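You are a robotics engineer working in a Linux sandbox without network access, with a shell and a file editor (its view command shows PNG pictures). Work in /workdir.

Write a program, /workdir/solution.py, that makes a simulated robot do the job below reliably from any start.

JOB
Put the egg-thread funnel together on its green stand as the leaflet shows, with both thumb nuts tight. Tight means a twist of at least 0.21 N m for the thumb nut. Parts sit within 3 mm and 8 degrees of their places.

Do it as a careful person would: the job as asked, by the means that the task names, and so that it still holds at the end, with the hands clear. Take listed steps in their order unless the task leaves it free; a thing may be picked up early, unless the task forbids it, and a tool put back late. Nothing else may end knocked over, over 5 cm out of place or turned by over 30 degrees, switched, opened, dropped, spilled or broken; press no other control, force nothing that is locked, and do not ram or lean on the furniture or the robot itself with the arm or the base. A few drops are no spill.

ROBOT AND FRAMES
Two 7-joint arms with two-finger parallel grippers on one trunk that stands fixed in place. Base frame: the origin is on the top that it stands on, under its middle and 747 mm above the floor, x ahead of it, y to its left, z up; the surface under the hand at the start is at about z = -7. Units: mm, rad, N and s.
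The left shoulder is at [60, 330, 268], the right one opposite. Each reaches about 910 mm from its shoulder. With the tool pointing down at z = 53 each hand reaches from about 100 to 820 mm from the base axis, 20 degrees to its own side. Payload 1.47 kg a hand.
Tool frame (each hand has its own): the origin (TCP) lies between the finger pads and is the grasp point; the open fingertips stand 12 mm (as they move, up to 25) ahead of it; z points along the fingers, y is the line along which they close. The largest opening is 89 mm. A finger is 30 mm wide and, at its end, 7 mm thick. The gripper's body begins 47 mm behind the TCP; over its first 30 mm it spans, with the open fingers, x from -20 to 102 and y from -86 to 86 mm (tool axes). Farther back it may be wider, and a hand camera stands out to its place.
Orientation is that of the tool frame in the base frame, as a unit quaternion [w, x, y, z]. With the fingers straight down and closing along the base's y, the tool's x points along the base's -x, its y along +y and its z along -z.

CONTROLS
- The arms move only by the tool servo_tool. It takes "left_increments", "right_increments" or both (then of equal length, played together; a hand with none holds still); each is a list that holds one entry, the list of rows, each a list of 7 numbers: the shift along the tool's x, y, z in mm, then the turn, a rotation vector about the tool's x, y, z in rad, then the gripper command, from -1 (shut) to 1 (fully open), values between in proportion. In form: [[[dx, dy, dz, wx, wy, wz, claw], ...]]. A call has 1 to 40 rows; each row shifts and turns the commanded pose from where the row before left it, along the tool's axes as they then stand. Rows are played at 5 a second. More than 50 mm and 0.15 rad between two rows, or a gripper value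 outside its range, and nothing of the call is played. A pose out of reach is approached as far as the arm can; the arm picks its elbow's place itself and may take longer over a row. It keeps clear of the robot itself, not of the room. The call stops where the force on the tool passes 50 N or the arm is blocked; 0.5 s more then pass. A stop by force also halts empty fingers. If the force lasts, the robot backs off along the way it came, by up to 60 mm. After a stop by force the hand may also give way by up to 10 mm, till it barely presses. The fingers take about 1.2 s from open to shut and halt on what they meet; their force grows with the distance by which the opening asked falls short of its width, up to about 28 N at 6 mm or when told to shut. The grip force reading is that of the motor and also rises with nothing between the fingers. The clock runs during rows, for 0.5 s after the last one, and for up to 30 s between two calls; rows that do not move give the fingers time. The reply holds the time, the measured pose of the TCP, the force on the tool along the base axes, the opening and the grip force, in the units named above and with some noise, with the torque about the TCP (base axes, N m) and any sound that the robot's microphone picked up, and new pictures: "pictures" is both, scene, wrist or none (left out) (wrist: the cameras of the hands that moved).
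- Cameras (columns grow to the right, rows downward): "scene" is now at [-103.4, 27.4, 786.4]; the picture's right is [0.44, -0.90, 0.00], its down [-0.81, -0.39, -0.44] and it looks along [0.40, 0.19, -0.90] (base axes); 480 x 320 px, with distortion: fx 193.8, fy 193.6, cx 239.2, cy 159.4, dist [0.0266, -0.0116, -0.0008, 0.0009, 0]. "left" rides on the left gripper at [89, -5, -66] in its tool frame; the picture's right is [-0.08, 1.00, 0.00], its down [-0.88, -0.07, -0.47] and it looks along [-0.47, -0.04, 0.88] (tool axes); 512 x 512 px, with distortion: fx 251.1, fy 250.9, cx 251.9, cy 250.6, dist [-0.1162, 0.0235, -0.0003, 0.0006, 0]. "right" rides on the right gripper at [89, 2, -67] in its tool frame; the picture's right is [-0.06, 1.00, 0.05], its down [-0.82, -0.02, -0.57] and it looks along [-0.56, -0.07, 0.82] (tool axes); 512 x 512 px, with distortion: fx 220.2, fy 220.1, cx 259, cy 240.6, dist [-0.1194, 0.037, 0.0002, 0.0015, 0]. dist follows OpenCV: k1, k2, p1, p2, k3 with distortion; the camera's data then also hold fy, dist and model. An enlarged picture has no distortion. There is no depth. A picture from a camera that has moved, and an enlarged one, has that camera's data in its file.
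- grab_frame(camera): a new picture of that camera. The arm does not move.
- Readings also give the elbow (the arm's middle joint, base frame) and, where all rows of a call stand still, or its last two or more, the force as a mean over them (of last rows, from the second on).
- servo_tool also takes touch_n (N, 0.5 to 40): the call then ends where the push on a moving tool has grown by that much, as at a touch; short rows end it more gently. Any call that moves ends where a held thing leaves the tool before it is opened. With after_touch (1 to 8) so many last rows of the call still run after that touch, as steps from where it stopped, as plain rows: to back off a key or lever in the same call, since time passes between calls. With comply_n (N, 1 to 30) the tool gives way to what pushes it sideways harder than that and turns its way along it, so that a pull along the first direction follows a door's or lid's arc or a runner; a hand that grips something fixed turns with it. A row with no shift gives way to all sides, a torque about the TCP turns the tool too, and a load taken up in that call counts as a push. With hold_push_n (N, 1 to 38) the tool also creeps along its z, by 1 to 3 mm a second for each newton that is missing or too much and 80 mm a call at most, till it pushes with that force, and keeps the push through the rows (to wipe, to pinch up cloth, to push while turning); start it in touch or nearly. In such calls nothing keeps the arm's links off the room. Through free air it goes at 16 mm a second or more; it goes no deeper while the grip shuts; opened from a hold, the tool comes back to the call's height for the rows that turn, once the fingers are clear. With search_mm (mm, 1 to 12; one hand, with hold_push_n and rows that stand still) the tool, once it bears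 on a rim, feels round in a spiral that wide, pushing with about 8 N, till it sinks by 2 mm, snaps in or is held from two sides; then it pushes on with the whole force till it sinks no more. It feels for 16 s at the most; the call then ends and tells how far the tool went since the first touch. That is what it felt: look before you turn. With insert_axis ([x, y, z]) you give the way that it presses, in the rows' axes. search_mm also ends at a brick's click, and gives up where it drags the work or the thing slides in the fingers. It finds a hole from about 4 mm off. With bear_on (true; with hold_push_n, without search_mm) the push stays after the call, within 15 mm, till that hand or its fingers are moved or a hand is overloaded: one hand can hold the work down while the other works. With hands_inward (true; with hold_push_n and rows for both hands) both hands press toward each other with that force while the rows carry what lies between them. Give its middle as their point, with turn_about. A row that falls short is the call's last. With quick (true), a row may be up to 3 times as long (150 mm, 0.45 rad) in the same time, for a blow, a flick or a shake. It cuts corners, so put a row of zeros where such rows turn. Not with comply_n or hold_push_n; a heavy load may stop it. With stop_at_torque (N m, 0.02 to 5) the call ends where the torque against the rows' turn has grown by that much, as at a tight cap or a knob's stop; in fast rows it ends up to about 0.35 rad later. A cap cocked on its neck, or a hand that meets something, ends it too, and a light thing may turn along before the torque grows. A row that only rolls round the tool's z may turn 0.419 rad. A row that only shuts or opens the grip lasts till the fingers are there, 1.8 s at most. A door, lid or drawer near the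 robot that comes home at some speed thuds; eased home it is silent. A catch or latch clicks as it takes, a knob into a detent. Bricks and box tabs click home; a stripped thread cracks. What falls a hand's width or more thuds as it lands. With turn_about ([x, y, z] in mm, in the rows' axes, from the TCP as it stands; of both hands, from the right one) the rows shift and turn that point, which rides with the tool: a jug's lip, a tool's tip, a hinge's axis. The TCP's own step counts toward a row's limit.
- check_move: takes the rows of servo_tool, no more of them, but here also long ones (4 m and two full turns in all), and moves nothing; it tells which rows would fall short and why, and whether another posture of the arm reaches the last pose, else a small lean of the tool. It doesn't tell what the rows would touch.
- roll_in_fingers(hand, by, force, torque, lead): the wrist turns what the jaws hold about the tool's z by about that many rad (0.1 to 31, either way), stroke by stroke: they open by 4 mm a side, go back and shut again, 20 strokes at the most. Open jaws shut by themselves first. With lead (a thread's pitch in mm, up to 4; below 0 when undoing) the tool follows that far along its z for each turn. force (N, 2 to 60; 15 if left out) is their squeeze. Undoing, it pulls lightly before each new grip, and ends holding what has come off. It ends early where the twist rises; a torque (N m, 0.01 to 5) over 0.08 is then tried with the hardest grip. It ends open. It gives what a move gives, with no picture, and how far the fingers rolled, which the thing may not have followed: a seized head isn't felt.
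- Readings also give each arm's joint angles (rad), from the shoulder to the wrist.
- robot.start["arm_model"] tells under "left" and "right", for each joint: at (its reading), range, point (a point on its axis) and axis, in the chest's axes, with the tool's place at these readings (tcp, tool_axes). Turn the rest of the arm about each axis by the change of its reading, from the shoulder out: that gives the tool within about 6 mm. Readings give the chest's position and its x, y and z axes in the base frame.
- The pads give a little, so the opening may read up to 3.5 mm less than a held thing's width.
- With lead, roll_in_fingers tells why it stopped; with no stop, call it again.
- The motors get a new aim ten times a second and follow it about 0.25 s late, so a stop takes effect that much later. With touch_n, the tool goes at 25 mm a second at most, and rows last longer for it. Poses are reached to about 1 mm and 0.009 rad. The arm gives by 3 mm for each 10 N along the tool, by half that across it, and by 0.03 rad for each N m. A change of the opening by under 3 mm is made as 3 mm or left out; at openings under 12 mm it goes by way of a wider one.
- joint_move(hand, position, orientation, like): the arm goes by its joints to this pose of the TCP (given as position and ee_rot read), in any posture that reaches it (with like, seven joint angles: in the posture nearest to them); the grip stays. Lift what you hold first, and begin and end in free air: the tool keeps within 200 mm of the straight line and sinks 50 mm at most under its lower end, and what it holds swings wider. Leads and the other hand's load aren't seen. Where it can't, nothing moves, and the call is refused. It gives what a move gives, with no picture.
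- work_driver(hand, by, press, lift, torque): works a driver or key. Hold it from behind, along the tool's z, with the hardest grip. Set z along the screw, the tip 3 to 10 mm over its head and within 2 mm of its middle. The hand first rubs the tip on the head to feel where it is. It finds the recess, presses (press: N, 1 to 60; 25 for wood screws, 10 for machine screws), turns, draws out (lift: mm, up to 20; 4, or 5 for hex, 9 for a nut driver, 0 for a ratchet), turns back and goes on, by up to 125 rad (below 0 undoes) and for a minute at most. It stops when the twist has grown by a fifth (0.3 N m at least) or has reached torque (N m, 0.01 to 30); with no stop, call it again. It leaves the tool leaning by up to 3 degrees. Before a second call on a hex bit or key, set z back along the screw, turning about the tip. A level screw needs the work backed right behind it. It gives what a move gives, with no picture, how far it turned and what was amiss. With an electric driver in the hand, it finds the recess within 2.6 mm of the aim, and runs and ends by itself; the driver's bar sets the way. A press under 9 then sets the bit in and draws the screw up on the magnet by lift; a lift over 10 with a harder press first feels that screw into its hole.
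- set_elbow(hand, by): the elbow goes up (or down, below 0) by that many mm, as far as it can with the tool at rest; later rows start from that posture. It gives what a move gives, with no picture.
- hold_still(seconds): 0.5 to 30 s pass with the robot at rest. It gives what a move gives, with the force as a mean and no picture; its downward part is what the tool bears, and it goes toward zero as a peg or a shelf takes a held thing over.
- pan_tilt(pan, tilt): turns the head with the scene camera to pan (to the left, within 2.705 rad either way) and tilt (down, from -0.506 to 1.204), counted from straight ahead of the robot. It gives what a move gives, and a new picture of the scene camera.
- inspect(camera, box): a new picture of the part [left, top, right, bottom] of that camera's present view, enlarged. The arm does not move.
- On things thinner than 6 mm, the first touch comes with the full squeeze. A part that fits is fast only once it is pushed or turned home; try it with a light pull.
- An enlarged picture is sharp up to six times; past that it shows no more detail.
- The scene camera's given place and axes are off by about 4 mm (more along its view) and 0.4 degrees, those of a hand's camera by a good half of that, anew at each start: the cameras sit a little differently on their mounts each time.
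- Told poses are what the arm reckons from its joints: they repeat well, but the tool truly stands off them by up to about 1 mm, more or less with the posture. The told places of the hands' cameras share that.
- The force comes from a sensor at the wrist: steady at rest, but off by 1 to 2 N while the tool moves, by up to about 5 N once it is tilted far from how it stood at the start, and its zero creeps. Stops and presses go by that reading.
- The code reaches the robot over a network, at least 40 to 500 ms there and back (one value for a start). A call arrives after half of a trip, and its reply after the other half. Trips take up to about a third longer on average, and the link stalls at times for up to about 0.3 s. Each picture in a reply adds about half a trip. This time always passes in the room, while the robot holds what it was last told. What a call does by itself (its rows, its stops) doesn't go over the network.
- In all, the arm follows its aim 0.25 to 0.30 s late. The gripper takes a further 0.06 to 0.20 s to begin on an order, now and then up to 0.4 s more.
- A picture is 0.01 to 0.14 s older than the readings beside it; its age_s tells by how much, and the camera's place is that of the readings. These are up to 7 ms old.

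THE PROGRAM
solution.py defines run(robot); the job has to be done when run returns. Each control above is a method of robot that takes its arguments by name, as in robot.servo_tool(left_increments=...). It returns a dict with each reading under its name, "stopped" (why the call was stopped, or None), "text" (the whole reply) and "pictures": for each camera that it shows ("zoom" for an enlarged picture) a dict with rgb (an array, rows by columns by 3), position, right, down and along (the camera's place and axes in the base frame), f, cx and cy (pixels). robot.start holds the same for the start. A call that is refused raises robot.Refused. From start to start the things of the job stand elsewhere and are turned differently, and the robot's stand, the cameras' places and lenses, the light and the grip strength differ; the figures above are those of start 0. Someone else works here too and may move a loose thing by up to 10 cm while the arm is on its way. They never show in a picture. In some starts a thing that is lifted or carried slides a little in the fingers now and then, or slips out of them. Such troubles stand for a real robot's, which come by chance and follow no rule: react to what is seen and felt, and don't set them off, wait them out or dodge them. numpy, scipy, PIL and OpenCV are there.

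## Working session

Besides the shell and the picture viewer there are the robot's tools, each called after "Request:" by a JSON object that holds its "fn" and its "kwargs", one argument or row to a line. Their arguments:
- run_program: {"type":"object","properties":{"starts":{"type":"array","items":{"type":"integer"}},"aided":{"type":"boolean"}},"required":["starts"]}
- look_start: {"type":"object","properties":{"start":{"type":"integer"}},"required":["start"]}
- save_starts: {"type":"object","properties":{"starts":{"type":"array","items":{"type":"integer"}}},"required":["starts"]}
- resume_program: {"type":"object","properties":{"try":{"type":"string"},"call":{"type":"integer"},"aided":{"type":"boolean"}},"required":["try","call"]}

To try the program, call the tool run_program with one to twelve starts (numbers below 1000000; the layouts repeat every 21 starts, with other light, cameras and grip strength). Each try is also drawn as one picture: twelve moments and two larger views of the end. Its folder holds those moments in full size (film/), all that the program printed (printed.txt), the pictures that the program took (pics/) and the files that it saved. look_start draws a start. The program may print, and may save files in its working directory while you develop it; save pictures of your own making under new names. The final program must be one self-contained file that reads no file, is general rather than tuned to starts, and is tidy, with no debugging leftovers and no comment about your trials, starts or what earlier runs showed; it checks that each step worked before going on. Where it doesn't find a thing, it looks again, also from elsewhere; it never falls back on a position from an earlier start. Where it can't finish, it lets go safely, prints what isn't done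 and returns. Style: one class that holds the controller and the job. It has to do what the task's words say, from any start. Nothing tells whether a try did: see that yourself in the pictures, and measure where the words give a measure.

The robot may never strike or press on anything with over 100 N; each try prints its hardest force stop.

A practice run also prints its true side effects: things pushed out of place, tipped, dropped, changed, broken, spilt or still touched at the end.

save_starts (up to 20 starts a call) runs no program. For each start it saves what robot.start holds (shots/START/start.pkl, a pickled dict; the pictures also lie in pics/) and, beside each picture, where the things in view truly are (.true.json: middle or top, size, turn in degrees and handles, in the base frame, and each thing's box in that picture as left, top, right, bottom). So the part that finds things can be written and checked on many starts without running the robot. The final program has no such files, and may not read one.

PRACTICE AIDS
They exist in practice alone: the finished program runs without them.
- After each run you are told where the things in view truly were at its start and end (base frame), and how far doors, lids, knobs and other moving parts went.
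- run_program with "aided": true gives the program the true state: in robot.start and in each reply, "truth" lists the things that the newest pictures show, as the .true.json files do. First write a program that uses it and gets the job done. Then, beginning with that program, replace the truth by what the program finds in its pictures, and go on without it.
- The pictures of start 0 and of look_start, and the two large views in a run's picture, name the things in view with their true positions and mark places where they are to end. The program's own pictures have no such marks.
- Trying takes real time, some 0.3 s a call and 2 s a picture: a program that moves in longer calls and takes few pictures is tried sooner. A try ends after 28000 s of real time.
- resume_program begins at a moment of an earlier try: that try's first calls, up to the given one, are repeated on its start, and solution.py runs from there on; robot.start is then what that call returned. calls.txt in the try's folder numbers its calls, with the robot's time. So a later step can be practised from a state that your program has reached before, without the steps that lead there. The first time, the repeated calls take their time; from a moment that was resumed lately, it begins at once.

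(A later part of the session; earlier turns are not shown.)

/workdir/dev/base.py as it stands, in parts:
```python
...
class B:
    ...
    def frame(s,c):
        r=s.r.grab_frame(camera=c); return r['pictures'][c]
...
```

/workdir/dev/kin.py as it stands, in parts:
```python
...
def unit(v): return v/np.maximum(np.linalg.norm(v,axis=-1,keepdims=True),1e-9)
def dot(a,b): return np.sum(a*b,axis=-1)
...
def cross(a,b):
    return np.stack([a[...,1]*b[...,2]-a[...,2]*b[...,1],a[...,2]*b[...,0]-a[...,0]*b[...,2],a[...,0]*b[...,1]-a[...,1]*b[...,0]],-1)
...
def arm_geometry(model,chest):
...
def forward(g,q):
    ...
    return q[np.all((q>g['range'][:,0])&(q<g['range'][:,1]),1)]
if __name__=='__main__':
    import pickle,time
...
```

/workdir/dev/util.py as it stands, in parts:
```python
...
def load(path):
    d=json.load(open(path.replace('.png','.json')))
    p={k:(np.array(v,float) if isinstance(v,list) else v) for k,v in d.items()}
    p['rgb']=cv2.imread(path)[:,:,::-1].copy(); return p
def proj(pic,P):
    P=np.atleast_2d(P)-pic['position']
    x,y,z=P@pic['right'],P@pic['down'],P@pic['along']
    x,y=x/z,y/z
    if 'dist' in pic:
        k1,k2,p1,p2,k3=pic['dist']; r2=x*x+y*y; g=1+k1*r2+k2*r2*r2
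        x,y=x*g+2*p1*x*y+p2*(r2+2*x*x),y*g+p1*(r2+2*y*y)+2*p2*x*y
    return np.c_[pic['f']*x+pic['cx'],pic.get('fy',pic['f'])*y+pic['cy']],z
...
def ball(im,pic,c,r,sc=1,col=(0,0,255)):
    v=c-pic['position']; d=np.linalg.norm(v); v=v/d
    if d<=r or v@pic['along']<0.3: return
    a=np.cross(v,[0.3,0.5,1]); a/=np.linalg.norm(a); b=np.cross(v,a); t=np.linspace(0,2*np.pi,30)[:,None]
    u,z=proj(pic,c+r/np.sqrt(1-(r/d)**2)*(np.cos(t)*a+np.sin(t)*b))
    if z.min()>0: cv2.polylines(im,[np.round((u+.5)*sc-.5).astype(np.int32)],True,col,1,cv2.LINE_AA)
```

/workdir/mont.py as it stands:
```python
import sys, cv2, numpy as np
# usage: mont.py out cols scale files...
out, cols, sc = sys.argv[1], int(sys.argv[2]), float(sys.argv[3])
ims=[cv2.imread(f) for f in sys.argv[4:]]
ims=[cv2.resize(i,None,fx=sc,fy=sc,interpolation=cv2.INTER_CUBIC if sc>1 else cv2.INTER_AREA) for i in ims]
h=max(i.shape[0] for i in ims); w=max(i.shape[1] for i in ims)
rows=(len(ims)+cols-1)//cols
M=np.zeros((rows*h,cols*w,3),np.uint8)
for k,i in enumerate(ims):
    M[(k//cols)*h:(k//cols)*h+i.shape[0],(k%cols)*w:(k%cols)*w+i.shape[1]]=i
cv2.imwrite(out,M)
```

Request:
{"fn": "run_program", "kwargs": {
  "starts": [1]
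}}

```text
start 1: the program ran to its end; ended at 64 s after 50 calls; force stops 0; side effects: none; picture: runs/008_start1/film.png
truly, at the start (base frame, mm): drip pan middle [277.0, -186.0, 9.0], turned -91.0 degrees; spout plate middle [207.0, 446.0, 18.0], turned 91.0 degrees; gasket middle [318.0, 419.0, 16.0], turned 98.0 degrees; copper funnel middle [473.0, 347.0, 26.0], turned -82.0 degrees; brass spout middle [376.0, 142.0, 1.0], turned -24.0 degrees; brass spout middle [448.0, -43.0, 1.0], turned 125.0 degrees; brass spout middle [421.0, 135.0, 1.0], turned -20.0 degrees; brass spout middle [438.0, -293.0, 1.0], turned -135.0 degrees; brass spout middle [171.0, -200.0, 21.0], turned 96.0 degrees; yolk sieve middle [351.0, -98.0, 14.0], turned -89.0 degrees; funnel lid middle [348.0, -252.0, 12.0], turned -103.0 degrees; thumb nut middle [252.0, -298.0, 6.0], turned -120.0 degrees; thumb nut middle [180.0, -331.0, 6.0], turned -28.0 degrees; funnel stand middle [266.0, 102.0, 55.0], turned -98.0 degrees; leaflet middle [614.0, -40.0, 128.0], turned -103.0 degrees; plate rest middle [271.0, 426.0, 5.0], turned -96.0 degrees
truly, at the end (base frame, mm): drip pan middle [277.0, -186.0, 9.0], turned -91.0 degrees; spout plate middle [207.0, 446.0, 18.0], turned 91.0 degrees; gasket middle [318.0, 419.0, 16.0], turned 98.0 degrees; copper funnel middle [473.0, 347.0, 26.0], turned -82.0 degrees; brass spout middle [376.0, 142.0, 1.0], turned -24.0 degrees; brass spout middle [448.0, -43.0, 1.0], turned 125.0 degrees; brass spout middle [421.0, 135.0, 1.0], turned -20.0 degrees; brass spout middle [438.0, -293.0, 1.0], turned -135.0 degrees; brass spout middle [171.0, -200.0, 21.0], turned 96.0 degrees; yolk sieve middle [351.0, -98.0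, 14.0], turned -89.0 degrees; funnel lid middle [348.0, -252.0, 12.0], turned -103.0 degrees; thumb nut middle [252.0, -298.0, 6.0], turned -120.0 degrees; thumb nut middle [180.0, -331.0, 6.0], turned -28.0 degrees
y of its own
zoom [48, 221, 221, 394] 2.64 times; it has an f, cx and cy of its own
zoom [346, 329, 409, 393] 7.41 times; it has an f, cx and cy of its own
zoom [304, 241, 388, 326] 5.91 times; it has an f, cx and cy of its own
jm left [360. 100. 250.] [ 0.65 -0.32  0.01  2.3   0.    1.16  0.65] dq [-0.06 -0.    0.05  0.    0.02 -0.   -0.01] dp [ 0.1 -0.4  0.5] None sim 1.8 real 0.8
jm left [266. 102. 200.] [ 0.83 -0.54  0.01  2.62  0.01  1.06  2.26] dq [-0.05 -0.    0.05  0.    0.02  0.   -0.02] dp [0.3 0.3 0.4] None sim 2.6 real 1.8
zoom [82, 11, 424, 353] 1.32 times; it has an f, cx and cy of its own
jm left [266. 102. 200.] [ 0.82 -0.54  0.01  2.62  0.01  1.06 -0.88] dq [ 0.02 -0.   -0.02 -0.   -0.01  0.    0.01] dp [0.3 0.1 0.9] None sim 4.5 real 2.5
zoom [83, 11, 424, 353] 1.33 times; it has an f, cx and cy of its own
jm left [400. 560. 250.] [-0.62 -0.21  0.03  2.2   0.01  1.15  0.45] dq [ 0.01  0.   -0.01 -0.   -0.    0.   -0.  ] dp [ 0.7 -0.7  0.2] None sim 3.4 real 2.0
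jm left [400. 560.  90.] [-0.47  0.03 -0.12  2.44  0.01  0.66  0.45] dq [-0.13  0.    0.13 -0.   -0.    0.    0.  ] dp [-0.5 -0.2 -0. ] None sim 2.2 real 1.3
zoom [66, 247, 342, 512] 1.61 times; it has an f, cx and cy of its own
zoom [328, 266, 512, 492] 1.90 times; it has an f, cx and cy of its own
zoom [356, 279, 512, 512] 1.79 times; it has an f, cx and cy of its own
jm left [400. 560. 250.] [-0.62 -0.21  0.03  2.2   0.01  1.15  0.45] dq [ 0.04  0.   -0.03 -0.   -0.01  0.    0.  ] dp [-0.1  0.1  0.6] None sim 2.0 real 1.0
jm left [207. 446. 150.] [-0.68 -1.09  0.02  3.04  0.01  1.2   0.91] dq [-0.   -0.    0.   -0.    0.    0.   -0.01] dp [-0.4  0.3  0.1] None sim 1.9 real 1.3
zoom [70, 16, 439, 385] 1.22 times; it has an f, cx and cy of its own
jm left [318. 419. 150.] [-0.35 -0.61  0.02  2.82  0.01  0.93  1.37] dq [-0.01 -0.    0.01  0.    0.    0.   -0.01] dp [-0.7  0.3 -0.5] None sim 2.4 real 1.3
zoom [70, 17, 440, 386] 1.22 times; it has an f, cx and cy of its own
jm left [473. 347. 190.] [-0.   -0.14 -0.04  2.31 -0.01  0.97  1.67] dq [ 0.  0. -0. -0.  0.  0. -0.] dp [-0.  -0.4 -0. ] None sim 1.7 real 1.0
zoom [94, 21, 414, 341] 1.44 times; it has an f, cx and cy of its own
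jm left [400. 400. 350.] [-0.2  -0.44  0.    2.12  0.    1.47  1.37] dq [-0.  0.  0. -0.  0. -0. -0.] dp [ 0.8 -0.   0.1] None sim 2.3 real 1.3
jm left [-150.  550.  400.] [-2.36 -0.55  0.02  2.05  0.01  1.64  0.01] dq [ 0.08 -0.   -0.05  0.   -0.03  0.    0.03] dp [ 0.5 -0.8 -0.3] None sim 3.5 real 2.3
```

```bash
cd /workdir; head -3 runs/008_start1/printed.txt | cut -c1-250; ls runs/008_start1 runs/008_start1/pics | grep -v json | tr '\n' ' '; cat > dev/t1.py <<'E'
import sys; sys.path.insert(0,'/workdir/dev')
from util import *; from kin import *
def links(g,q):
    a,E,W,T=forward(g,q); S=g['shoulder']+0*E; s=g['sign']; z=np.array([0,0,1.])
    up=s*a[3]; fo=s*a[5]; tz=s*a[7]; F=T[:,:3,3]-150*tz; a2,a4,a6=s*a[2],s*a[4],s*a[6]
    return [(S-260*z,50),(S-200*z,48),(S-140*z,48),(S-70*z,50),(S,52),(S+45*a2,52),(S+85*a2,50),(S+85*a2+60*up,48),(S+50*a2+120*up,48),(S+180*up,48),(S+235*up,48),
     (E,50),(E-40*a4,48),(E-80*a4,46),(W-290*fo-75*a4+0.5*(E-(W-342.5*fo)),46),(W-230*fo-40*a4,45),(W-170*fo,43),(W-110*fo+15*a6,43),(W-55*fo+45*a6,42),(W+55*a6,42),(W,42),
     (F-97*tz,44),(F-50*tz,42),(F-5*tz,40)]
ims=[]
st0=pickle.load(open(f'/workdir/shots/1/start.pkl','rb'))
for k,(c,pic,st) in pickle.load(open('/workdir/runs/008_start1/e3.pkl','rb')).items():
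    im=cv2.resize(pic['rgb'][:,:,::-1],None,fx=1.3,fy=1.3,interpolation=cv2.INTER_CUBIC)
    pic=dict(pic); 
    for h in ('left','right'):
        if h==c: continue
        g=arm_geometry(st0['arm_model'][h],np.array([0,0,268.]))
        for cc,r in links(g,np.array(st[h+'_joint angles'])):
            v=unit(cc[0]-pic['position'])
            if v@pic['along']>0.6: ball(im,pic,cc[0],r,1.3)
    M=np.zeros((666,666,3),np.uint8); M[:im.shape[0],:im.shape[1]]=im; ims.append(M)
cv2.imwrite('/tmp/a.png',np.vstack([np.hstack([ims[0],ims[1],ims[5]])[:420],np.hstack(ims[2:5])]))
E
python3 dev/t1.py
```

```text
move left [450 213 400] err [0.1 0.2 0.1] [0.   0.   0.11] None q [ 1.68 -0.54 -0.99  1.75 -0.45  1.7  -2.44] F [-0.1, -0.1, 0.0] w 88.8 t 1.4
move right [ 550 -330  400] err [-0.4 -0.6 -0.3] [ 0.    0.   -0.11] None q [-1.14  0.7   1.8   1.41 -0.71  1.84 -2.64] F [0.1, -0.1, -0.2] w 88.8 t 2.8
jm left [400. 330. 400.] [ 0.   -0.43 -0.    1.96 -0.    1.61  1.57] dq [-0. -0.  0.  0. -0. -0. -0.] dp [-0.   0.  -0.4] None sim 5.2 real 2.9
runs/008_start1: calls.txt e3.pkl film film.png pics printed.txt solution.py  runs/008_start1/pics: 000_left.png 000_right.png 000_scene.png 007_scene.png 008_scene.png 009_scene.png 010_scene.png 012_left.png 014_left.png 018_right.png 023_left.png 024_zoom.png 025_zoom.png 026_zoom.png 027_zoom.png 031_left.png 032_zoom.png 035_left.png 036_zoom.png 040_left.png 041_zoom.png 042_zoom.png 043_zoom.png 046_left.png 047_zoom.png 050_left.png 051_zoom.png 053_left.png 054_zoom.png 058_scene.png 059_scene.png 
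```

View /tmp/a.png

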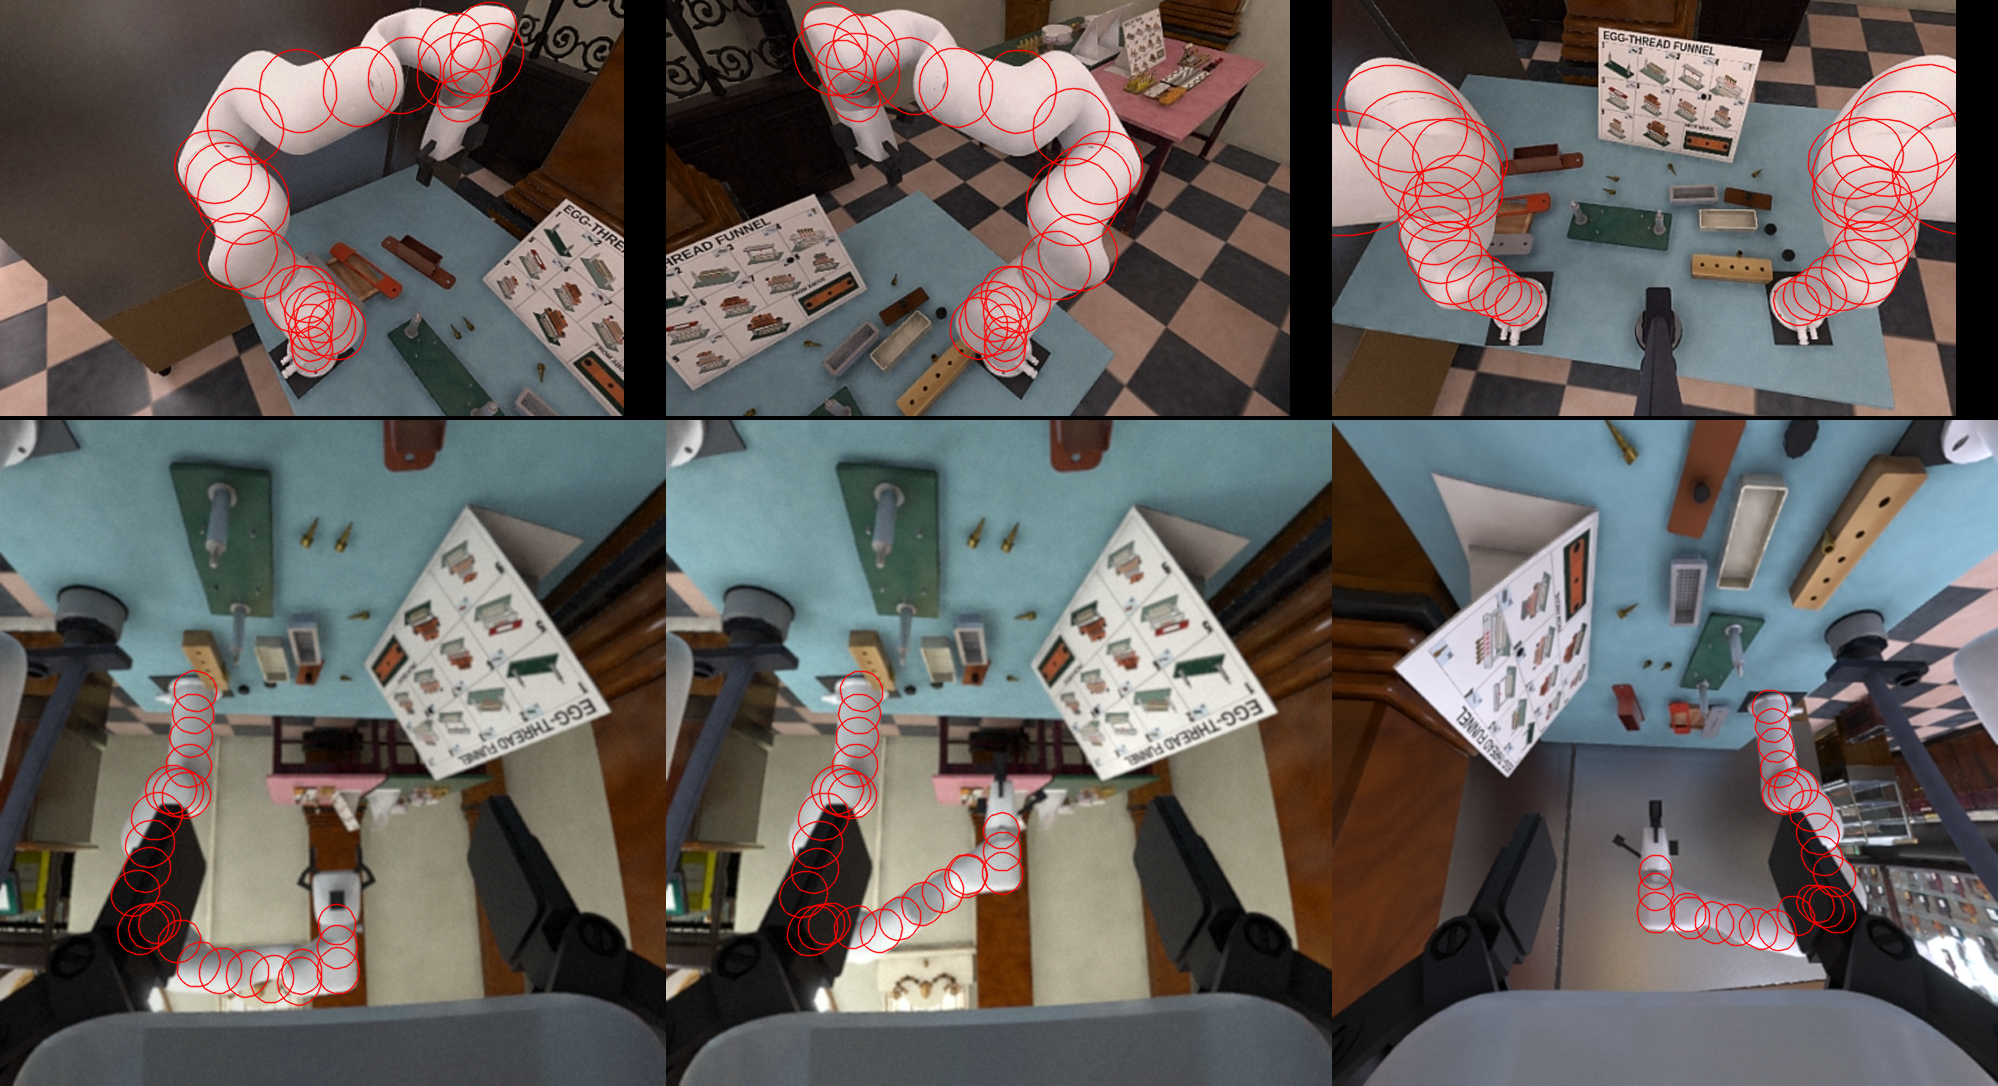

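```bash
cd /workdir/runs/008_start1/pics; python3 /workdir/mont.py /tmp/a.png 4 0.95 025_zoom.png 026_zoom.png 027_zoom.png 032_zoom.png 041_zoom.png 042_zoom.png 047_zoom.png 054_zoom.png
```

```text
(no output)
```

View /tmp/a.png

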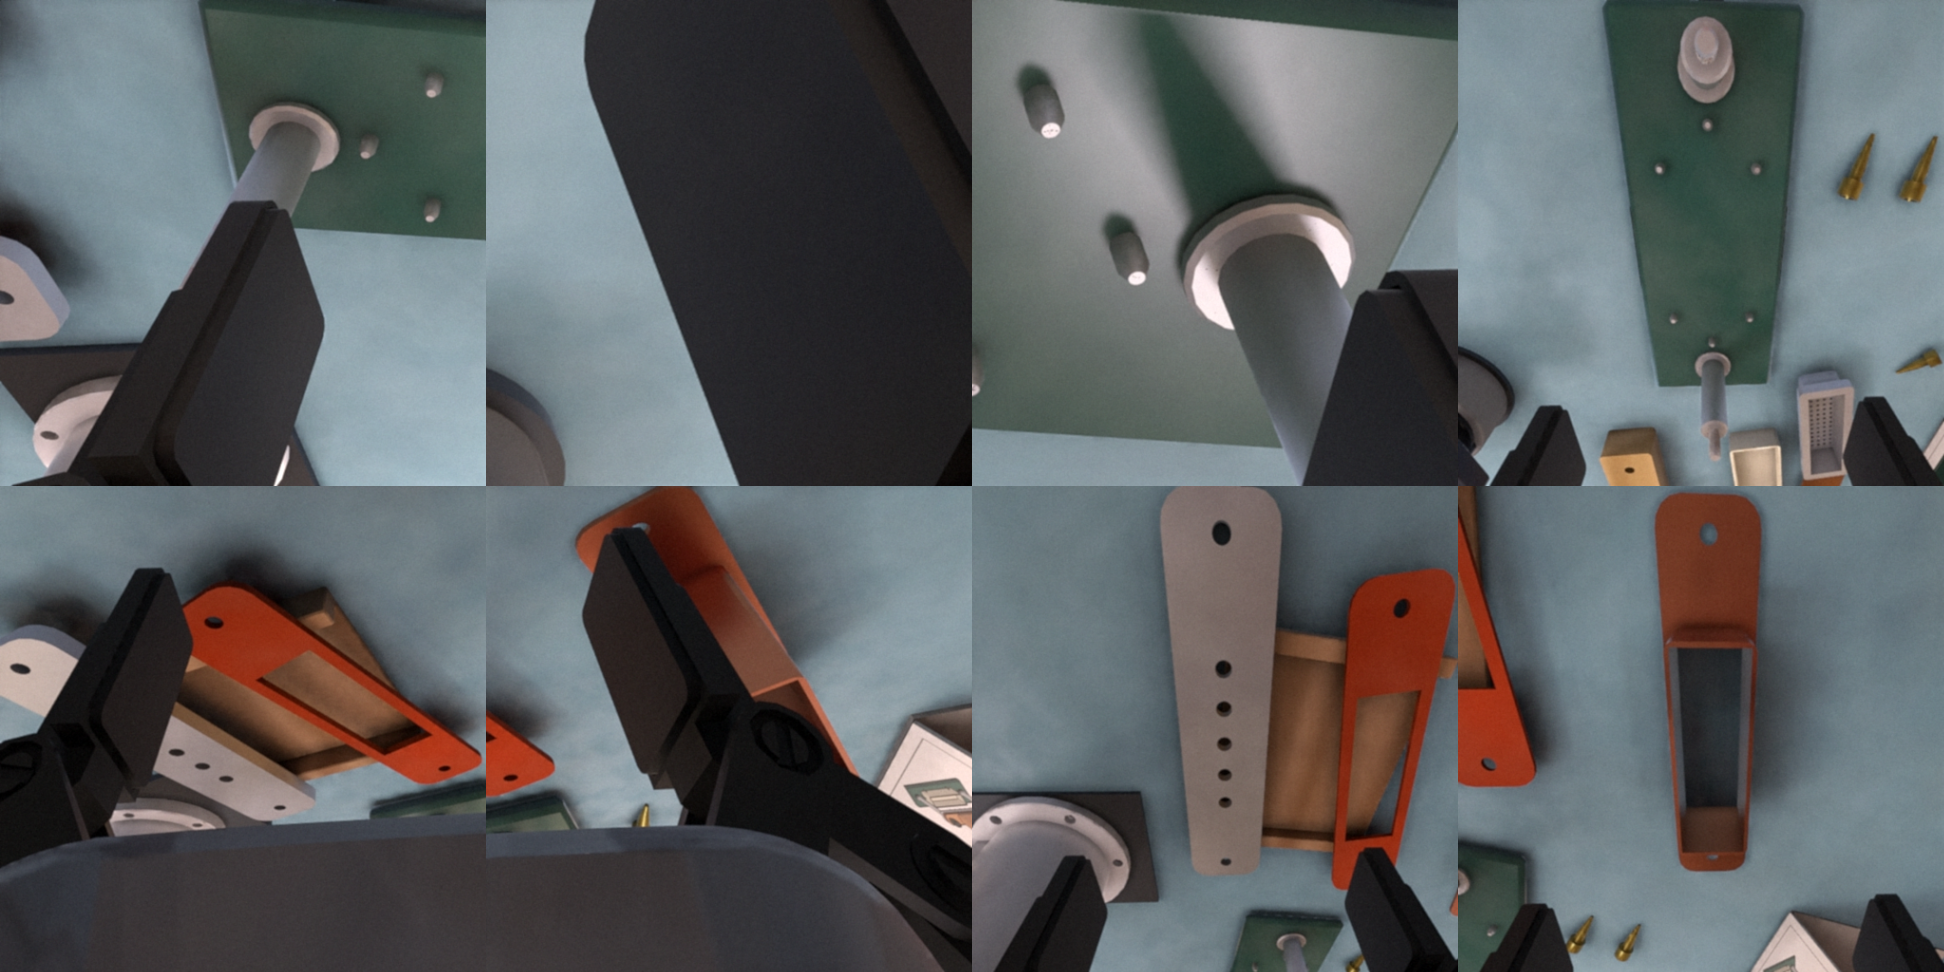

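```bash
cd /workdir
cat > dev/meas.py <<'E'
import sys; sys.path.insert(0,'/workdir/dev')
from util import *
def ortho(pic,c,yaw,z,L,W,res):
    a=np.radians(yaw); ex=np.array([np.cos(a),np.sin(a),0]); ey=np.array([-np.sin(a),np.cos(a),0])
    xs=np.arange(-L/2,L/2,res); ys=-np.arange(-W/2,W/2,res); X,Y=np.meshgrid(xs,ys)
    P=np.array([c[0],c[1],z])+X[...,None]*ex+Y[...,None]*ey
    u=proj(pic,P.reshape(-1,3))[0].reshape(*X.shape,2).astype(np.float32)
    im=cv2.remap(pic['rgb'][:,:,::-1].copy(),u[...,0],u[...,1],cv2.INTER_CUBIC)
    im=np.clip(255*(im/255.)**0.75,0,255).astype(np.uint8)
    for x in range(-int(L/20)*10,int(L/2)+1,10):
        px=int((x+L/2)/res); cv2.line(im,(px,0),(px,12),(0,255,255)); cv2.putText(im,str(x),(px-10,24),0,0.35,(0,255,255))
        for y in range(-int(W/20)*10,int(W/2)+1,10): cv2.circle(im,(px,int((W/2-y)/res)),1,(0,255,255),-1)
    return im
if __name__=='__main__':
    r4='/workdir/runs/004_start1/pics/'; r8='/workdir/runs/008_start1/pics/'
    A=[ortho(load(r8+'032_zoom.png'),(266,102),-98,6,300,130,.3),ortho(load(r8+'047_zoom.png'),(207,446),91,22,300,70,.3),ortho(load(r8+'051_zoom.png'),(318,419),98,18,300,70,.3),ortho(load(r4+'019_zoom.png'),(473,347),98,56,300,70,.3)]
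    Bq=[ortho(load(r4+'023_zoom.png'),(277,-186),89,22,170,70,.2),ortho(load(r4+'024_zoom.png'),(351,-98),91,32,170,70,.2),ortho(load(r4+'025_zoom.png'),(348,-252),77,8,170,70,.2)]
    a=np.vstack(A); b=np.vstack(Bq); b=np.vstack([b,np.zeros((len(a)-len(b),b.shape[1],3),np.uint8)])
    cv2.imwrite('/tmp/a.png',np.hstack([a,b]))
E
python3 dev/meas.py
```

```text
(no output)
```

View /tmp/a.png

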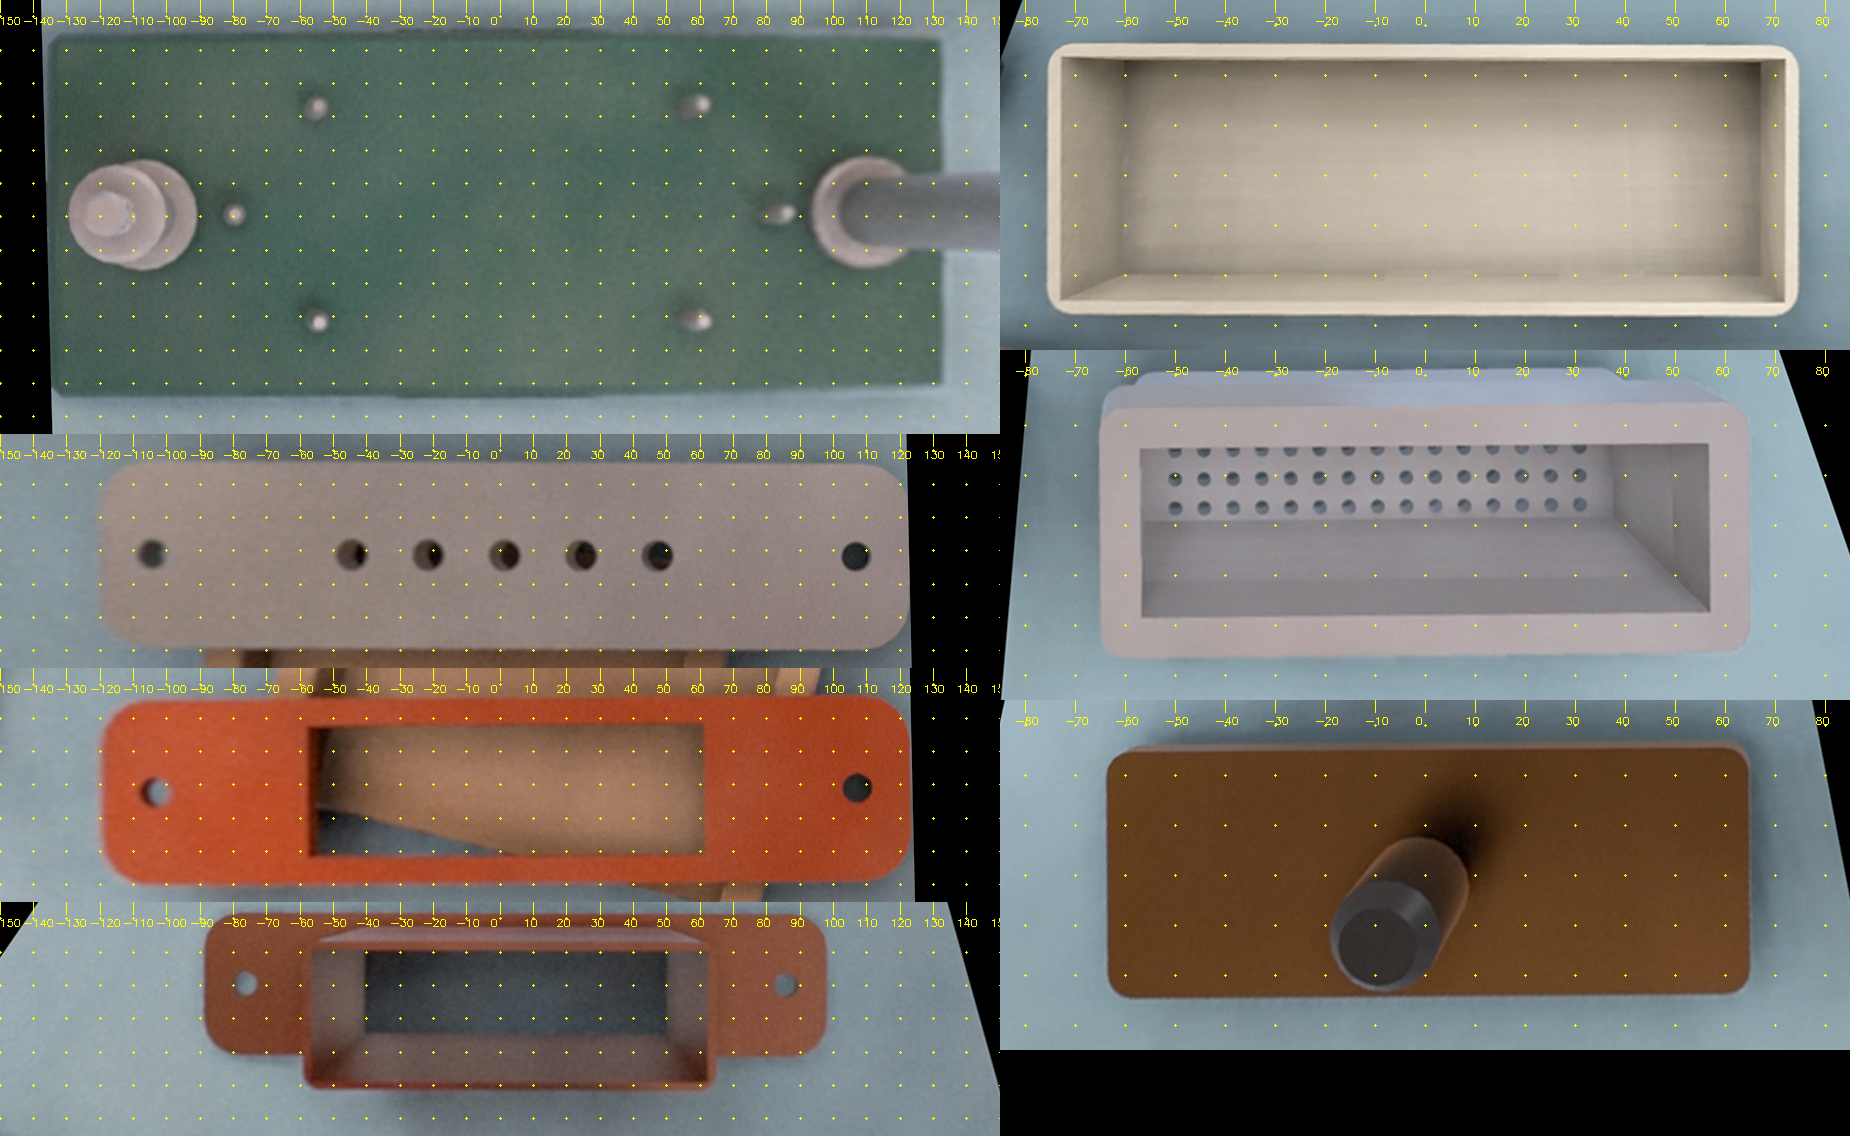

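```bash
cd /workdir; cat > dev/vis.py <<'E'
import numpy as np, cv2
from collections import namedtuple
from scipy.spatial.transform import Rotation
from kin import unit, dot, cross, wrap

Band = namedtuple("Band", "length width corner z0 z1 x y grow hollow drawn", defaults=(0, 0, 0, False, "01s"))

def disc(diameter, z0, z1, **more):
    return Band(diameter, diameter, diameter / 2, z0, z1, **more)

def pose(position=(0, 0, 0), turn=(0, 0, 0)):
    T = np.eye(4)
    T[:3, :3] = Rotation.from_rotvec(turn).as_matrix()
    T[:3, 3] = position
    return T

def placed(T, points):
    return points @ T[:3, :3].T + T[:3, 3]

def local(T, points):
    return (points - T[:3, 3]) @ T[:3, :3]

def band_distance(b, p):
    z = p[..., 2]
    grow = b.grow * np.clip((z - b.z0) / (b.z1 - b.z0), 0, 1) if b.grow else 0
    dx = np.abs(p[..., 0] - b.x) - b.length / 2 + b.corner
    dy = np.abs(p[..., 1] - b.y) - b.width / 2 + b.corner
    side = np.hypot(np.maximum(dx, 0), np.maximum(dy, 0)) + np.minimum(np.maximum(dx, dy), 0) - b.corner - grow
    ends = np.maximum(b.z0 - z, z - b.z1)
    return np.hypot(np.maximum(side, 0), np.maximum(ends, 0)) + np.minimum(np.maximum(side, ends), 0)

def inside(shape, p, depth=0.3):
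    solid = np.zeros(p.shape[:-1], bool)
    for b in shape:
        if not b.hollow:
            solid |= band_distance(b, p) < -depth
    for b in shape:
        if b.hollow:
            solid &= band_distance(b, p) > depth
    return solid

def hidden(shape, points, eye):
    reach = max(max(b.length / 2 + abs(b.x), b.z1 - b.z0) for b in shape) * 2
    steps = np.r_[np.arange(0.7, 10, 0.9), np.arange(10, min(reach, 200), 2.5)]
    way = eye - points
    span = np.linalg.norm(way, axis=1)[:, None]
    return (inside(shape, points[:, None] + steps[:, None] * (way / span)[:, None]) & (steps < span)).any(1)

def rim(b, step):
    """Points round a band at its z0, with their outward normals."""
    a, c = b.length / 2 - b.corner, b.width / 2 - b.corner
    points, normals = [], []
    for k, (sx, sy) in enumerate(((1, 1), (-1, 1), (-1, -1), (1, -1))):
        n = int(np.ceil(np.pi / 2 * b.corner / step)) if a or c else max(5, int(np.pi / 2 * b.corner / step))
        angle = (k + (np.arange(n) + 0.5) / max(n, 1)) * np.pi / 2
        arc = np.c_[np.cos(angle), np.sin(angle)]
        points.append([sx * a, sy * c] + b.corner * arc), normals.append(arc)
        out = np.array([(0, 1), (-1, 0), (0, -1), (1, 0)][k], float)
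        half = c if k % 2 else a
        n = int(2 * half / step)
        t = ((np.arange(n) + 0.5) / max(n, 1) * 2 - 1) * half
        points.append(out * [b.length / 2, b.width / 2] + t[:, None] * out[::-1]), normals.append(np.tile(out, (n, 1)))
    points, normals = np.vstack(points) + [b.x, b.y], np.vstack(normals)
    return np.c_[points, np.full(len(points), b.z0)], np.c_[normals, np.zeros(len(points))]

def edges(shape, eye, step, pixel):
    """Points on the edges of a shape that face the eye: points, tangents, index of the band."""
    out = []
    up = np.array([0, 0, 1.0])
    for i, b in enumerate(shape):
        low, normal = rim(b, step)
        rise = b.grow * normal + (b.z1 - b.z0) * up
        wall = (normal - up * b.grow / (b.z1 - b.z0)) * (-1 if b.hollow else 1)
        wall_seen = dot(wall, eye - low) > 0
        tangent = cross(up + 0 * normal, normal)
        apart = np.abs(dot(rise, unit(cross(tangent, eye - low)))) > 3 * pixel
        for end, points, face_seen in (("0", low, eye[2] < b.z0), ("1", low + rise, eye[2] > b.z1)):
            if end in b.drawn:
                keep = (wall_seen != face_seen) | (wall_seen & (apart | b.hollow))
                out.append((points[keep], tangent[keep], np.full(keep.sum(), i)))
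        away = eye[:2] - [b.x, b.y]
        lean = (b.corner + b.grow * (eye[2] - b.z0) / (b.z1 - b.z0)) / np.linalg.norm(away)
        if "s" in b.drawn and b.length == b.width == 2 * b.corner and not b.hollow and abs(lean) < 1:
            n = max(2, int((b.z1 - b.z0) / step))
            t = ((np.arange(n) + 0.5) / n)[:, None]
            for angle in np.arctan2(away[1], away[0]) + np.array([1, -1]) * np.arccos(lean):
                normal = np.array([np.cos(angle), np.sin(angle), 0])
                rise = b.grow * normal + (b.z1 - b.z0) * up
                out.append(([b.x, b.y, b.z0] + b.corner * normal + t * rise, np.tile(unit(rise), (n, 1)), np.full(n, i)))
    return [np.concatenate(part) for part in zip(*out)]

def project(view, points):
    """Pixels and depths of points given in the camera's frame."""
    z = np.maximum(points[..., 2], 1e-3)
    x, y = points[..., 0] / z, points[..., 1] / z
    if view["dist"] is not None:
        k1, k2, p1, p2, _ = view["dist"]
        r2 = np.minimum(x * x + y * y, 2.2)
        gain = 1 + k1 * r2 + k2 * r2 * r2
        x, y = x * gain + 2 * p1 * x * y + p2 * (r2 + 2 * x * x), y * gain + p1 * (r2 + 2 * y * y) + 2 * p2 * x * y
    return np.stack([view["fx"] * x + view["cx"], view["fy"] * y + view["cy"]], -1)

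def pixels(view, points):
    return project(view, local(view["eye"], points))

def sample(image, uv):
    uv = uv.astype(np.float32)
    return cv2.remap(image, uv[..., 0], uv[..., 1], cv2.INTER_LINEAR, borderMode=cv2.BORDER_REPLICATE)

def make_view(picture, mount_error=np.eye(4)):
    told = np.eye(4)
    told[:3, :3] = Rotation.from_matrix(np.c_[picture["right"], picture["down"], picture["along"]]).as_matrix()
    told[:3, 3] = picture["position"]
    rgb = np.asarray(picture["rgb"], np.float32)
    return dict(told=told, eye=told @ mount_error, fx=picture["f"], fy=picture.get("fy", picture["f"]), cx=picture["cx"], cy=picture["cy"],
                dist=picture.get("dist"), tone=cv2.GaussianBlur(np.log(rgb + 25), (0, 0), 0.8), screens=[])

def in_picture(view, uv, margin=2):
    h, w = view["tone"].shape[:2]
    return (uv[..., 0] > margin) & (uv[..., 0] < w - 1 - margin) & (uv[..., 1] > margin) & (uv[..., 1] < h - 1 - margin)

def visible_edges(view, shape, T):
    eye = local(T, view["eye"][:3, 3])
    pixel = np.linalg.norm(eye) / view["fx"]
    size = max(max(b.length for b in shape), max(b.z1 for b in shape))
    points, tangents, band = edges(shape, eye, max(size / 70, 2.5 * pixel), pixel)
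    keep = in_picture(view, pixels(view, placed(T, points)), 4)
    keep[keep] = ~hidden(shape, points[keep], eye)
    for other, where in view["screens"]:
        keep[keep] = ~hidden(other, local(where, placed(T, points[keep])), local(where, view["eye"][:3, 3]))
    return points[keep], tangents[keep], band[keep]

def find_edges(view, points, tangents, reach, count=4):
    """The strongest steps in colour across each edge point: its pixel, the normal, their offsets and strengths."""
    uv = pixels(view, points)
    along = unit(pixels(view, points + 0.2 * tangents) - uv)
    normal = along[:, ::-1] * [1, -1]
    t = np.arange(-reach - 1.5, reach + 1.6, 0.5)
    grid = uv[:, None] + t[:, None] * normal[:, None]
    profile = sum(sample(view["tone"], grid + s * along[:, None]) for s in (-1.2, 0, 1.2)) / 3
    slope = np.linalg.norm(profile[:, 2:] - profile[:, :-2], axis=2)
    a, b, c = slope[:, :-2], slope[:, 1:-1], slope[:, 2:]
    strength = np.where((b > a) & (b >= c), b, 0)
    offset = t[2:-2] + 0.25 * (a - c) / np.minimum(a - 2 * b + c, -1e-9)
    best = np.argsort(-strength, axis=1)[:, :count]
    return uv, normal, np.take_along_axis(offset, best, 1), np.take_along_axis(strength, best, 1)

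def match(found, uv, spread):
    """Residuals and weights of the edge points, now at uv, against their likeliest steps."""
    start, normal, offset, strength = found
    residual = dot(uv - start, normal)[:, None] - offset
    weight = strength ** 2 / (strength ** 2 + 0.05 ** 2) * np.exp(-0.5 * (residual / spread) ** 2)
    best = np.argmax(weight * np.sqrt(strength), axis=1)[:, None]
    return np.take_along_axis(residual, best, 1)[:, 0], np.take_along_axis(weight, best, 1)[:, 0]
E
cat > dev/dims.py <<'E'
import sys; sys.path.insert(0,'/workdir/dev')
from util import load; from vis import *
np.set_printoptions(precision=2,suppress=True,linewidth=200)
R='/workdir/runs/'
def pics(*l):
    out=[]
    for run,cam,ids in l:
        for i in ids: out.append((cam,make_view(load(R+f'{run}_start1/pics/{i:03d}_zoom.png')),R+f'{run}_start1/pics/{i:03d}_zoom.png'))
    return out
def stand(d):
    s=[Band(d['L'],d['W'],0.5,0,d['t']-d['c'],drawn='01'),Band(d['L'],d['W'],3,d['t']-d['c'],d['t'],grow=-d['c'],drawn='')]
    for x in (-d['p'],d['p']):
        s+=[disc(d['fd'],d['t'],d['fz'],x=x),disc(d['pd'],d['fz'],d['pz']-1,x=x),disc(d['pd'],d['pz']-1,d['pz'],x=x,grow=-1,drawn=''),disc(d['sd'],d['pz'],d['top']-1.2,x=x,drawn='s'),disc(d['sd'],d['top']-1.2,d['top'],x=x,grow=-1.2,drawn='1')]
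    for x,y in ((d['px'],d['py']),(-d['px'],d['py']),(d['px'],-d['py']),(-d['px'],-d['py']),(d['ex'],0),(-d['ex'],0)):
        s+=[disc(6,d['t'],d['pin']-4,x=x,y=y,drawn='s'),disc(6,d['pin']-4,d['pin'],x=x,y=y,grow=-1.6,drawn='1')]
    return s
def strip(d,t): return [Band(244,56,d['r'],0,t)]+[disc(d['hd'],-1e-3,t+1e-3,x=x,hollow=True) for x in (-d['hx'],d['hx'])]
def plate(d): return strip(d,8)+[disc(d['sd'],-1e-3,8.001,x=k*d['pitch'],hollow=True) for k in range(-2,3)]
def gasket(d): return strip(d,4)+[Band(d['wl'],d['ww'],0,-1e-3,4.001,hollow=True)]
def funnel(d): return strip(d,d['t'])+[Band(d['bl'],d['bw'],3,d['t'],60),Band(d['wl'],d['ww'],0,-1e-3,60.001,hollow=True)]
def pan(d): return [Band(150,54,d['r'],0,26),Band(d['wl'],d['ww'],0,2.5,26.001,hollow=True,drawn='1')]
def sieve(d): return [Band(d['bl'],d['bw'],3,0,d['z'],drawn='0'),Band(130,50,d['r'],d['z'],36),Band(d['wl'],d['ww'],0,2,36.001,hollow=True,drawn='1')]
def lid(d): return [Band(113,33,2,0,d['z0'],drawn=''),Band(130,50,d['r'],d['z0'],d['z1']),disc(d['kd'],d['z1'],d['kz'],drawn='s'),disc(d['kd'],d['kz'],32,grow=-d['kg'])]
def nut(d): return [disc(d['cd'],0,d['cz'],drawn='0s'),disc(d['kd'],d['cz'],18.5),disc(d['kd'],18.5,20,grow=-1.5,drawn='')]
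def spout(d): return [disc(d['td'],0,d['z1'],grow=(d['sd']-d['td'])/2,drawn='0s'),disc(d['sd'],d['z1'],d['z2'],drawn='s'),disc(16,d['z2'],41),disc(d['id'],d['z2']+2,41.001,hollow=True,drawn='1')]
def P(x,y,z,yaw,tilt=0): return pose((x,y,z),(0,0,np.radians(yaw)))@pose(turn=(0,np.radians(tilt),0))
O=[('stand',stand,dict(L=270,W=108,t=12,c=2,p=106,fd=32,fz=15,pd=22,pz=96,sd=8,top=118,px=56,py=31.5,ex=79.5,pin=22),P(266,102,-4,-98),pics(('004','left',[3,4,5,8]),('008','left',[24,32,36]),('007','left',[33,35,36]))),
('plate',plate,dict(r=13,hd=8.8,hx=106,sd=9.3,pitch=23),P(207,446,14,91),pics(('004','left',[13,14,15]),('008','left',[47]))),
('gasket',gasket,dict(r=13,hd=8.8,hx=106,wl=119,ww=39),P(318,419,14,98),pics(('004','left',[13,14]),('008','left',[51,47]))),
('funnel',funnel,dict(r=13,hd=8.8,hx=106,wl=119,ww=39,t=3,bl=124,bw=44),P(473,347,-4,98),pics(('004','left',[19]),('008','left',[54]))),
('pan',pan,dict(r=4,wl=145,ww=49),P(277,-186,-4,89),pics(('004','right',[23,25]))),
('sieve',sieve,dict(r=4,bl=118,bw=38,z=26,wl=114,ww=34),P(351,-98,-4,91),pics(('004','right',[24,23]),('008','left',[32]))),
('lid',lid,dict(r=4,z0=8,z1=10,kd=18,kz=29,kg=2.5),P(348,-252,-4,77),pics(('004','right',[25,23]),('007','right',[50]))),
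('nut',nut,dict(cd=18,cz=5,kd=29),P(252,-298,-4,0),pics(('007','right',[49,56]))),
('spout',spout,dict(td=3.5,sd=8.6,z1=21,z2=29,id=11),P(438,-293,1,-135,79)@pose((0,0,-20.5)),pics(('004','right',[30,25]))),
]
def run():
    cams={'left':np.zeros(6),'right':np.zeros(6)}
    x=[];sig=[];idx={}
    def add(n,v,s): idx[n]=slice(len(x),len(x)+len(v)); x.extend(v); sig.extend(s)
    for c in cams: add(c,[0]*6,[2.5]*3+[0.004]*3)
    for n,f,d,T,V in O:
        add(n,[0]*6,[.6,.6,.3]+([.001,.001,.01] if n!='spout' else [.1,.02,.001])); add(n+'d',list(d.values()),[2]*len(d))
        for k,_ in enumerate(V): add((n,k),[0]*3,[.3]*3)
    x0=np.array(x,float); x=x0.copy(); sig=np.array(sig)
    def state(x,o,k):
        n,f,d,T,V=o; c,v,_=V[k]; p=x[idx[n]]
        v=dict(v); v['eye']=pose(x[idx[(n,k)]])@v['told']@pose(x[idx[c]][:3],x[idx[c]][3:])
        return v,f(dict(zip(d,x[idx[n+'d']]))),pose(p[:3])@T@pose(turn=p[3:])
    for mm in (3,2.5,2,1.5,1.2,1,.8,.6,.5,.4,.3,.3,.25,.25):
        H=np.diag(1/sig**2); g=(x-x0)/sig**2; ims=[]
        for o in O:
            n,f,d,T0,V=o
            for k in range(len(V)):
                v,s,T=state(x,o,k); pts,tan,band=visible_edges(v,s,T)
                if len(pts)<5: continue
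                px=np.median(local(v['eye'],placed(T,pts))[:,2])/v['fx']; sp=max(mm/px,.8)
                F=find_edges(v,placed(T,pts),tan@T[:3,:3].T,int(2.5*sp+1)); r,w=match(F,F[0],sp)
                cols=np.r_[idx[V[k][0]],idx[n],idx[n+'d'],idx[(n,k)]]; J=np.zeros((len(pts),len(cols)))
                eye=local(T,v['eye'][:3,3])
                for j,cix in enumerate(cols):
                    x2=x.copy(); e=sig[cix]*.02; x2[cix]+=e; v2,s2,T2=state(x2,o,k); p2=pts.copy()
                    if idx[n+'d'].start<=cix<idx[n+'d'].stop:
                        for b,(b1,b2) in enumerate(zip(s,s2)):
                            m=band==b
                            if b1==b2 or not m.any(): continue
                            t=(pts[m,2]-b1.z0)/(b1.z1-b1.z0); q=pts[m].copy(); q[:,2]=b2.z0+t*(b2.z1-b2.z0)
                            side=lambda bb,qq:band_distance(bb._replace(z0=-1e3,z1=1e3,grow=0),qq)
                            nx=unit(np.c_[side(b1,q+[.01,0,0])-side(b1,q-[.01,0,0]),side(b1,q+[0,.01,0])-side(b1,q-[0,.01,0]),0*t])
                            q-=nx*((side(b2,q)-t*b2.grow)-(side(b1,q)-t*b1.grow))[:,None]; p2[m]=q
                    J[:,j]=dot(pixels(v2,placed(T2,p2))-F[0],F[1])/e
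                ww=w/(sp**2+1)*0.3
                H[np.ix_(cols,cols)]+=J.T@(J*ww[:,None]); g[cols]+=J.T@(ww*r)
                im=cv2.imread(V[k][2])
                for u,a in zip(F[0],w): cv2.circle(im,(int(u[0]*16),int(u[1]*16)),14,(0,255,0) if a>.3 else (0,0,255),-1,cv2.LINE_AA,4)
                ims.append(im)
        x=x-np.linalg.solve(H,g)
    for c in cams: print(c,x[idx[c]][:3],np.degrees(x[idx[c]][3:]))
    for n,f,d,T,V in O: print(n,x[idx[n]][:3],np.degrees(x[idx[n]][3:]),{k:round(float(v),2) for k,v in zip(d,x[idx[n+'d']])},[x[idx[(n,k)]].round(1).tolist() for k in range(len(V))])
    sel=[ims[i] for i in (1,3,5,13,18,19,22,25,27,28,30,31) if i<len(ims)]
    while len(sel)<12: sel.append(0*ims[0])
    cv2.imwrite('/tmp/a.png',np.vstack([np.hstack(sel[i:i+4]) for i in (0,4,8)]))
run()
E
time python3 dev/dims.py
```

```text
left [-1.67  1.72 -0.13] [ 0.02 -0.07  0.14]
right [ 0.54 -0.67 -0.42] [-0.05 -0.1   0.14]
stand [-0.11  0.02 -0.02] [0.   0.02 0.09] {'L': 269.67, 'W': 109.99, 't': 15.06, 'c': 6.05, 'p': 106.03, 'fd': 31.9, 'fz': 18.29, 'pd': 19.85, 'pz': 94.42, 'sd': 8.11, 'top': 118.23, 'px': 55.0, 'py': 30.96, 'ex': 78.99, 'pin': 22.84} [[-0.0, 0.2, 0.2], [-0.1, 0.0, -0.0], [-0.2, -0.1, 0.0], [-0.1, -0.1, -0.1], [-0.0, -0.0, -0.1], [0.6, 0.0, -0.2], [0.1, 0.2, -0.1], [-0.1, -0.1, 0.1], [-0.0, -0.0, 0.0], [-0.1, -0.1, 0.1]]
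plate [-0.58 -0.02  0.21] [-0.    0.   -0.32] {'r': 14.61, 'hd': 8.89, 'hx': 105.95, 'sd': 9.29, 'pitch': 23.02} [[0.1, 0.1, 0.0], [0.1, -0.1, -0.1], [0.0, -0.1, -0.0], [-0.1, 0.2, -0.1]]
gasket [-0.33 -0.1  -0.3 ] [ 0.   -0.01  0.21] {'r': 15.0, 'hd': 8.6, 'hx': 106.21, 'wl': 119.69, 'ww': 39.91} [[0.2, 0.0, 0.2], [0.1, -0.2, 0.0], [-0.1, 0.0, 0.1], [-0.1, 0.2, -0.1]]
funnel [ 0.13  0.74 -0.06] [ 0.   -0.   -0.36] {'r': 14.26, 'hd': 9.21, 'hx': 106.12, 'wl': 119.83, 'ww': 39.85, 't': 1.7, 'bl': 120.12, 'bw': 44.74} [[-0.2, -0.1, 0.1], [0.1, -0.1, -0.0]]
pan [ 0.09 -0.05  0.22] [-0.   -0.   -0.33] {'r': 5.22, 'wl': 144.65, 'ww': 54.09} [[0.0, -0.0, -0.2], [-0.1, 0.0, -0.0]]
sieve [ 0.41 -0.01  0.15] [-0.    0.01  0.38] {'r': 5.08, 'bl': 117.21, 'bw': 35.76, 'z': 18.08, 'wl': 113.63, 'ww': 33.83} [[-0.0, -0.1, -0.1], [-0.0, 0.0, -0.1], [-0.0, 0.0, -0.0]]
lid [-0.15 -0.5  -0.12] [0.02 0.02 0.22] {'r': 5.24, 'z0': 6.76, 'z1': 9.89, 'kd': 20.04, 'kz': 29.01, 'kg': 3.06} [[-0.0, 0.0, 0.1], [0.0, 0.1, 0.1], [0.0, -0.0, -0.0]]
nut [ 0.12 -0.19 -0.19] [0.01 0.   0.  ] {'cd': 17.75, 'cz': 7.18, 'kd': 30.11} [[-0.0, 0.1, 0.1], [-0.0, -0.0, 0.1]]
spout [-0.12  0.36 -0.03] [2.66 0.06 0.  ] {'td': 4.47, 'sd': 9.64, 'z1': 21.26, 'z2': 28.65, 'id': 11.09} [[0.0, -0.0, 0.0], [-0.0, -0.0, 0.0]]
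real	0m12.892s
user	0m11.687s
sys	0m0.488s
```

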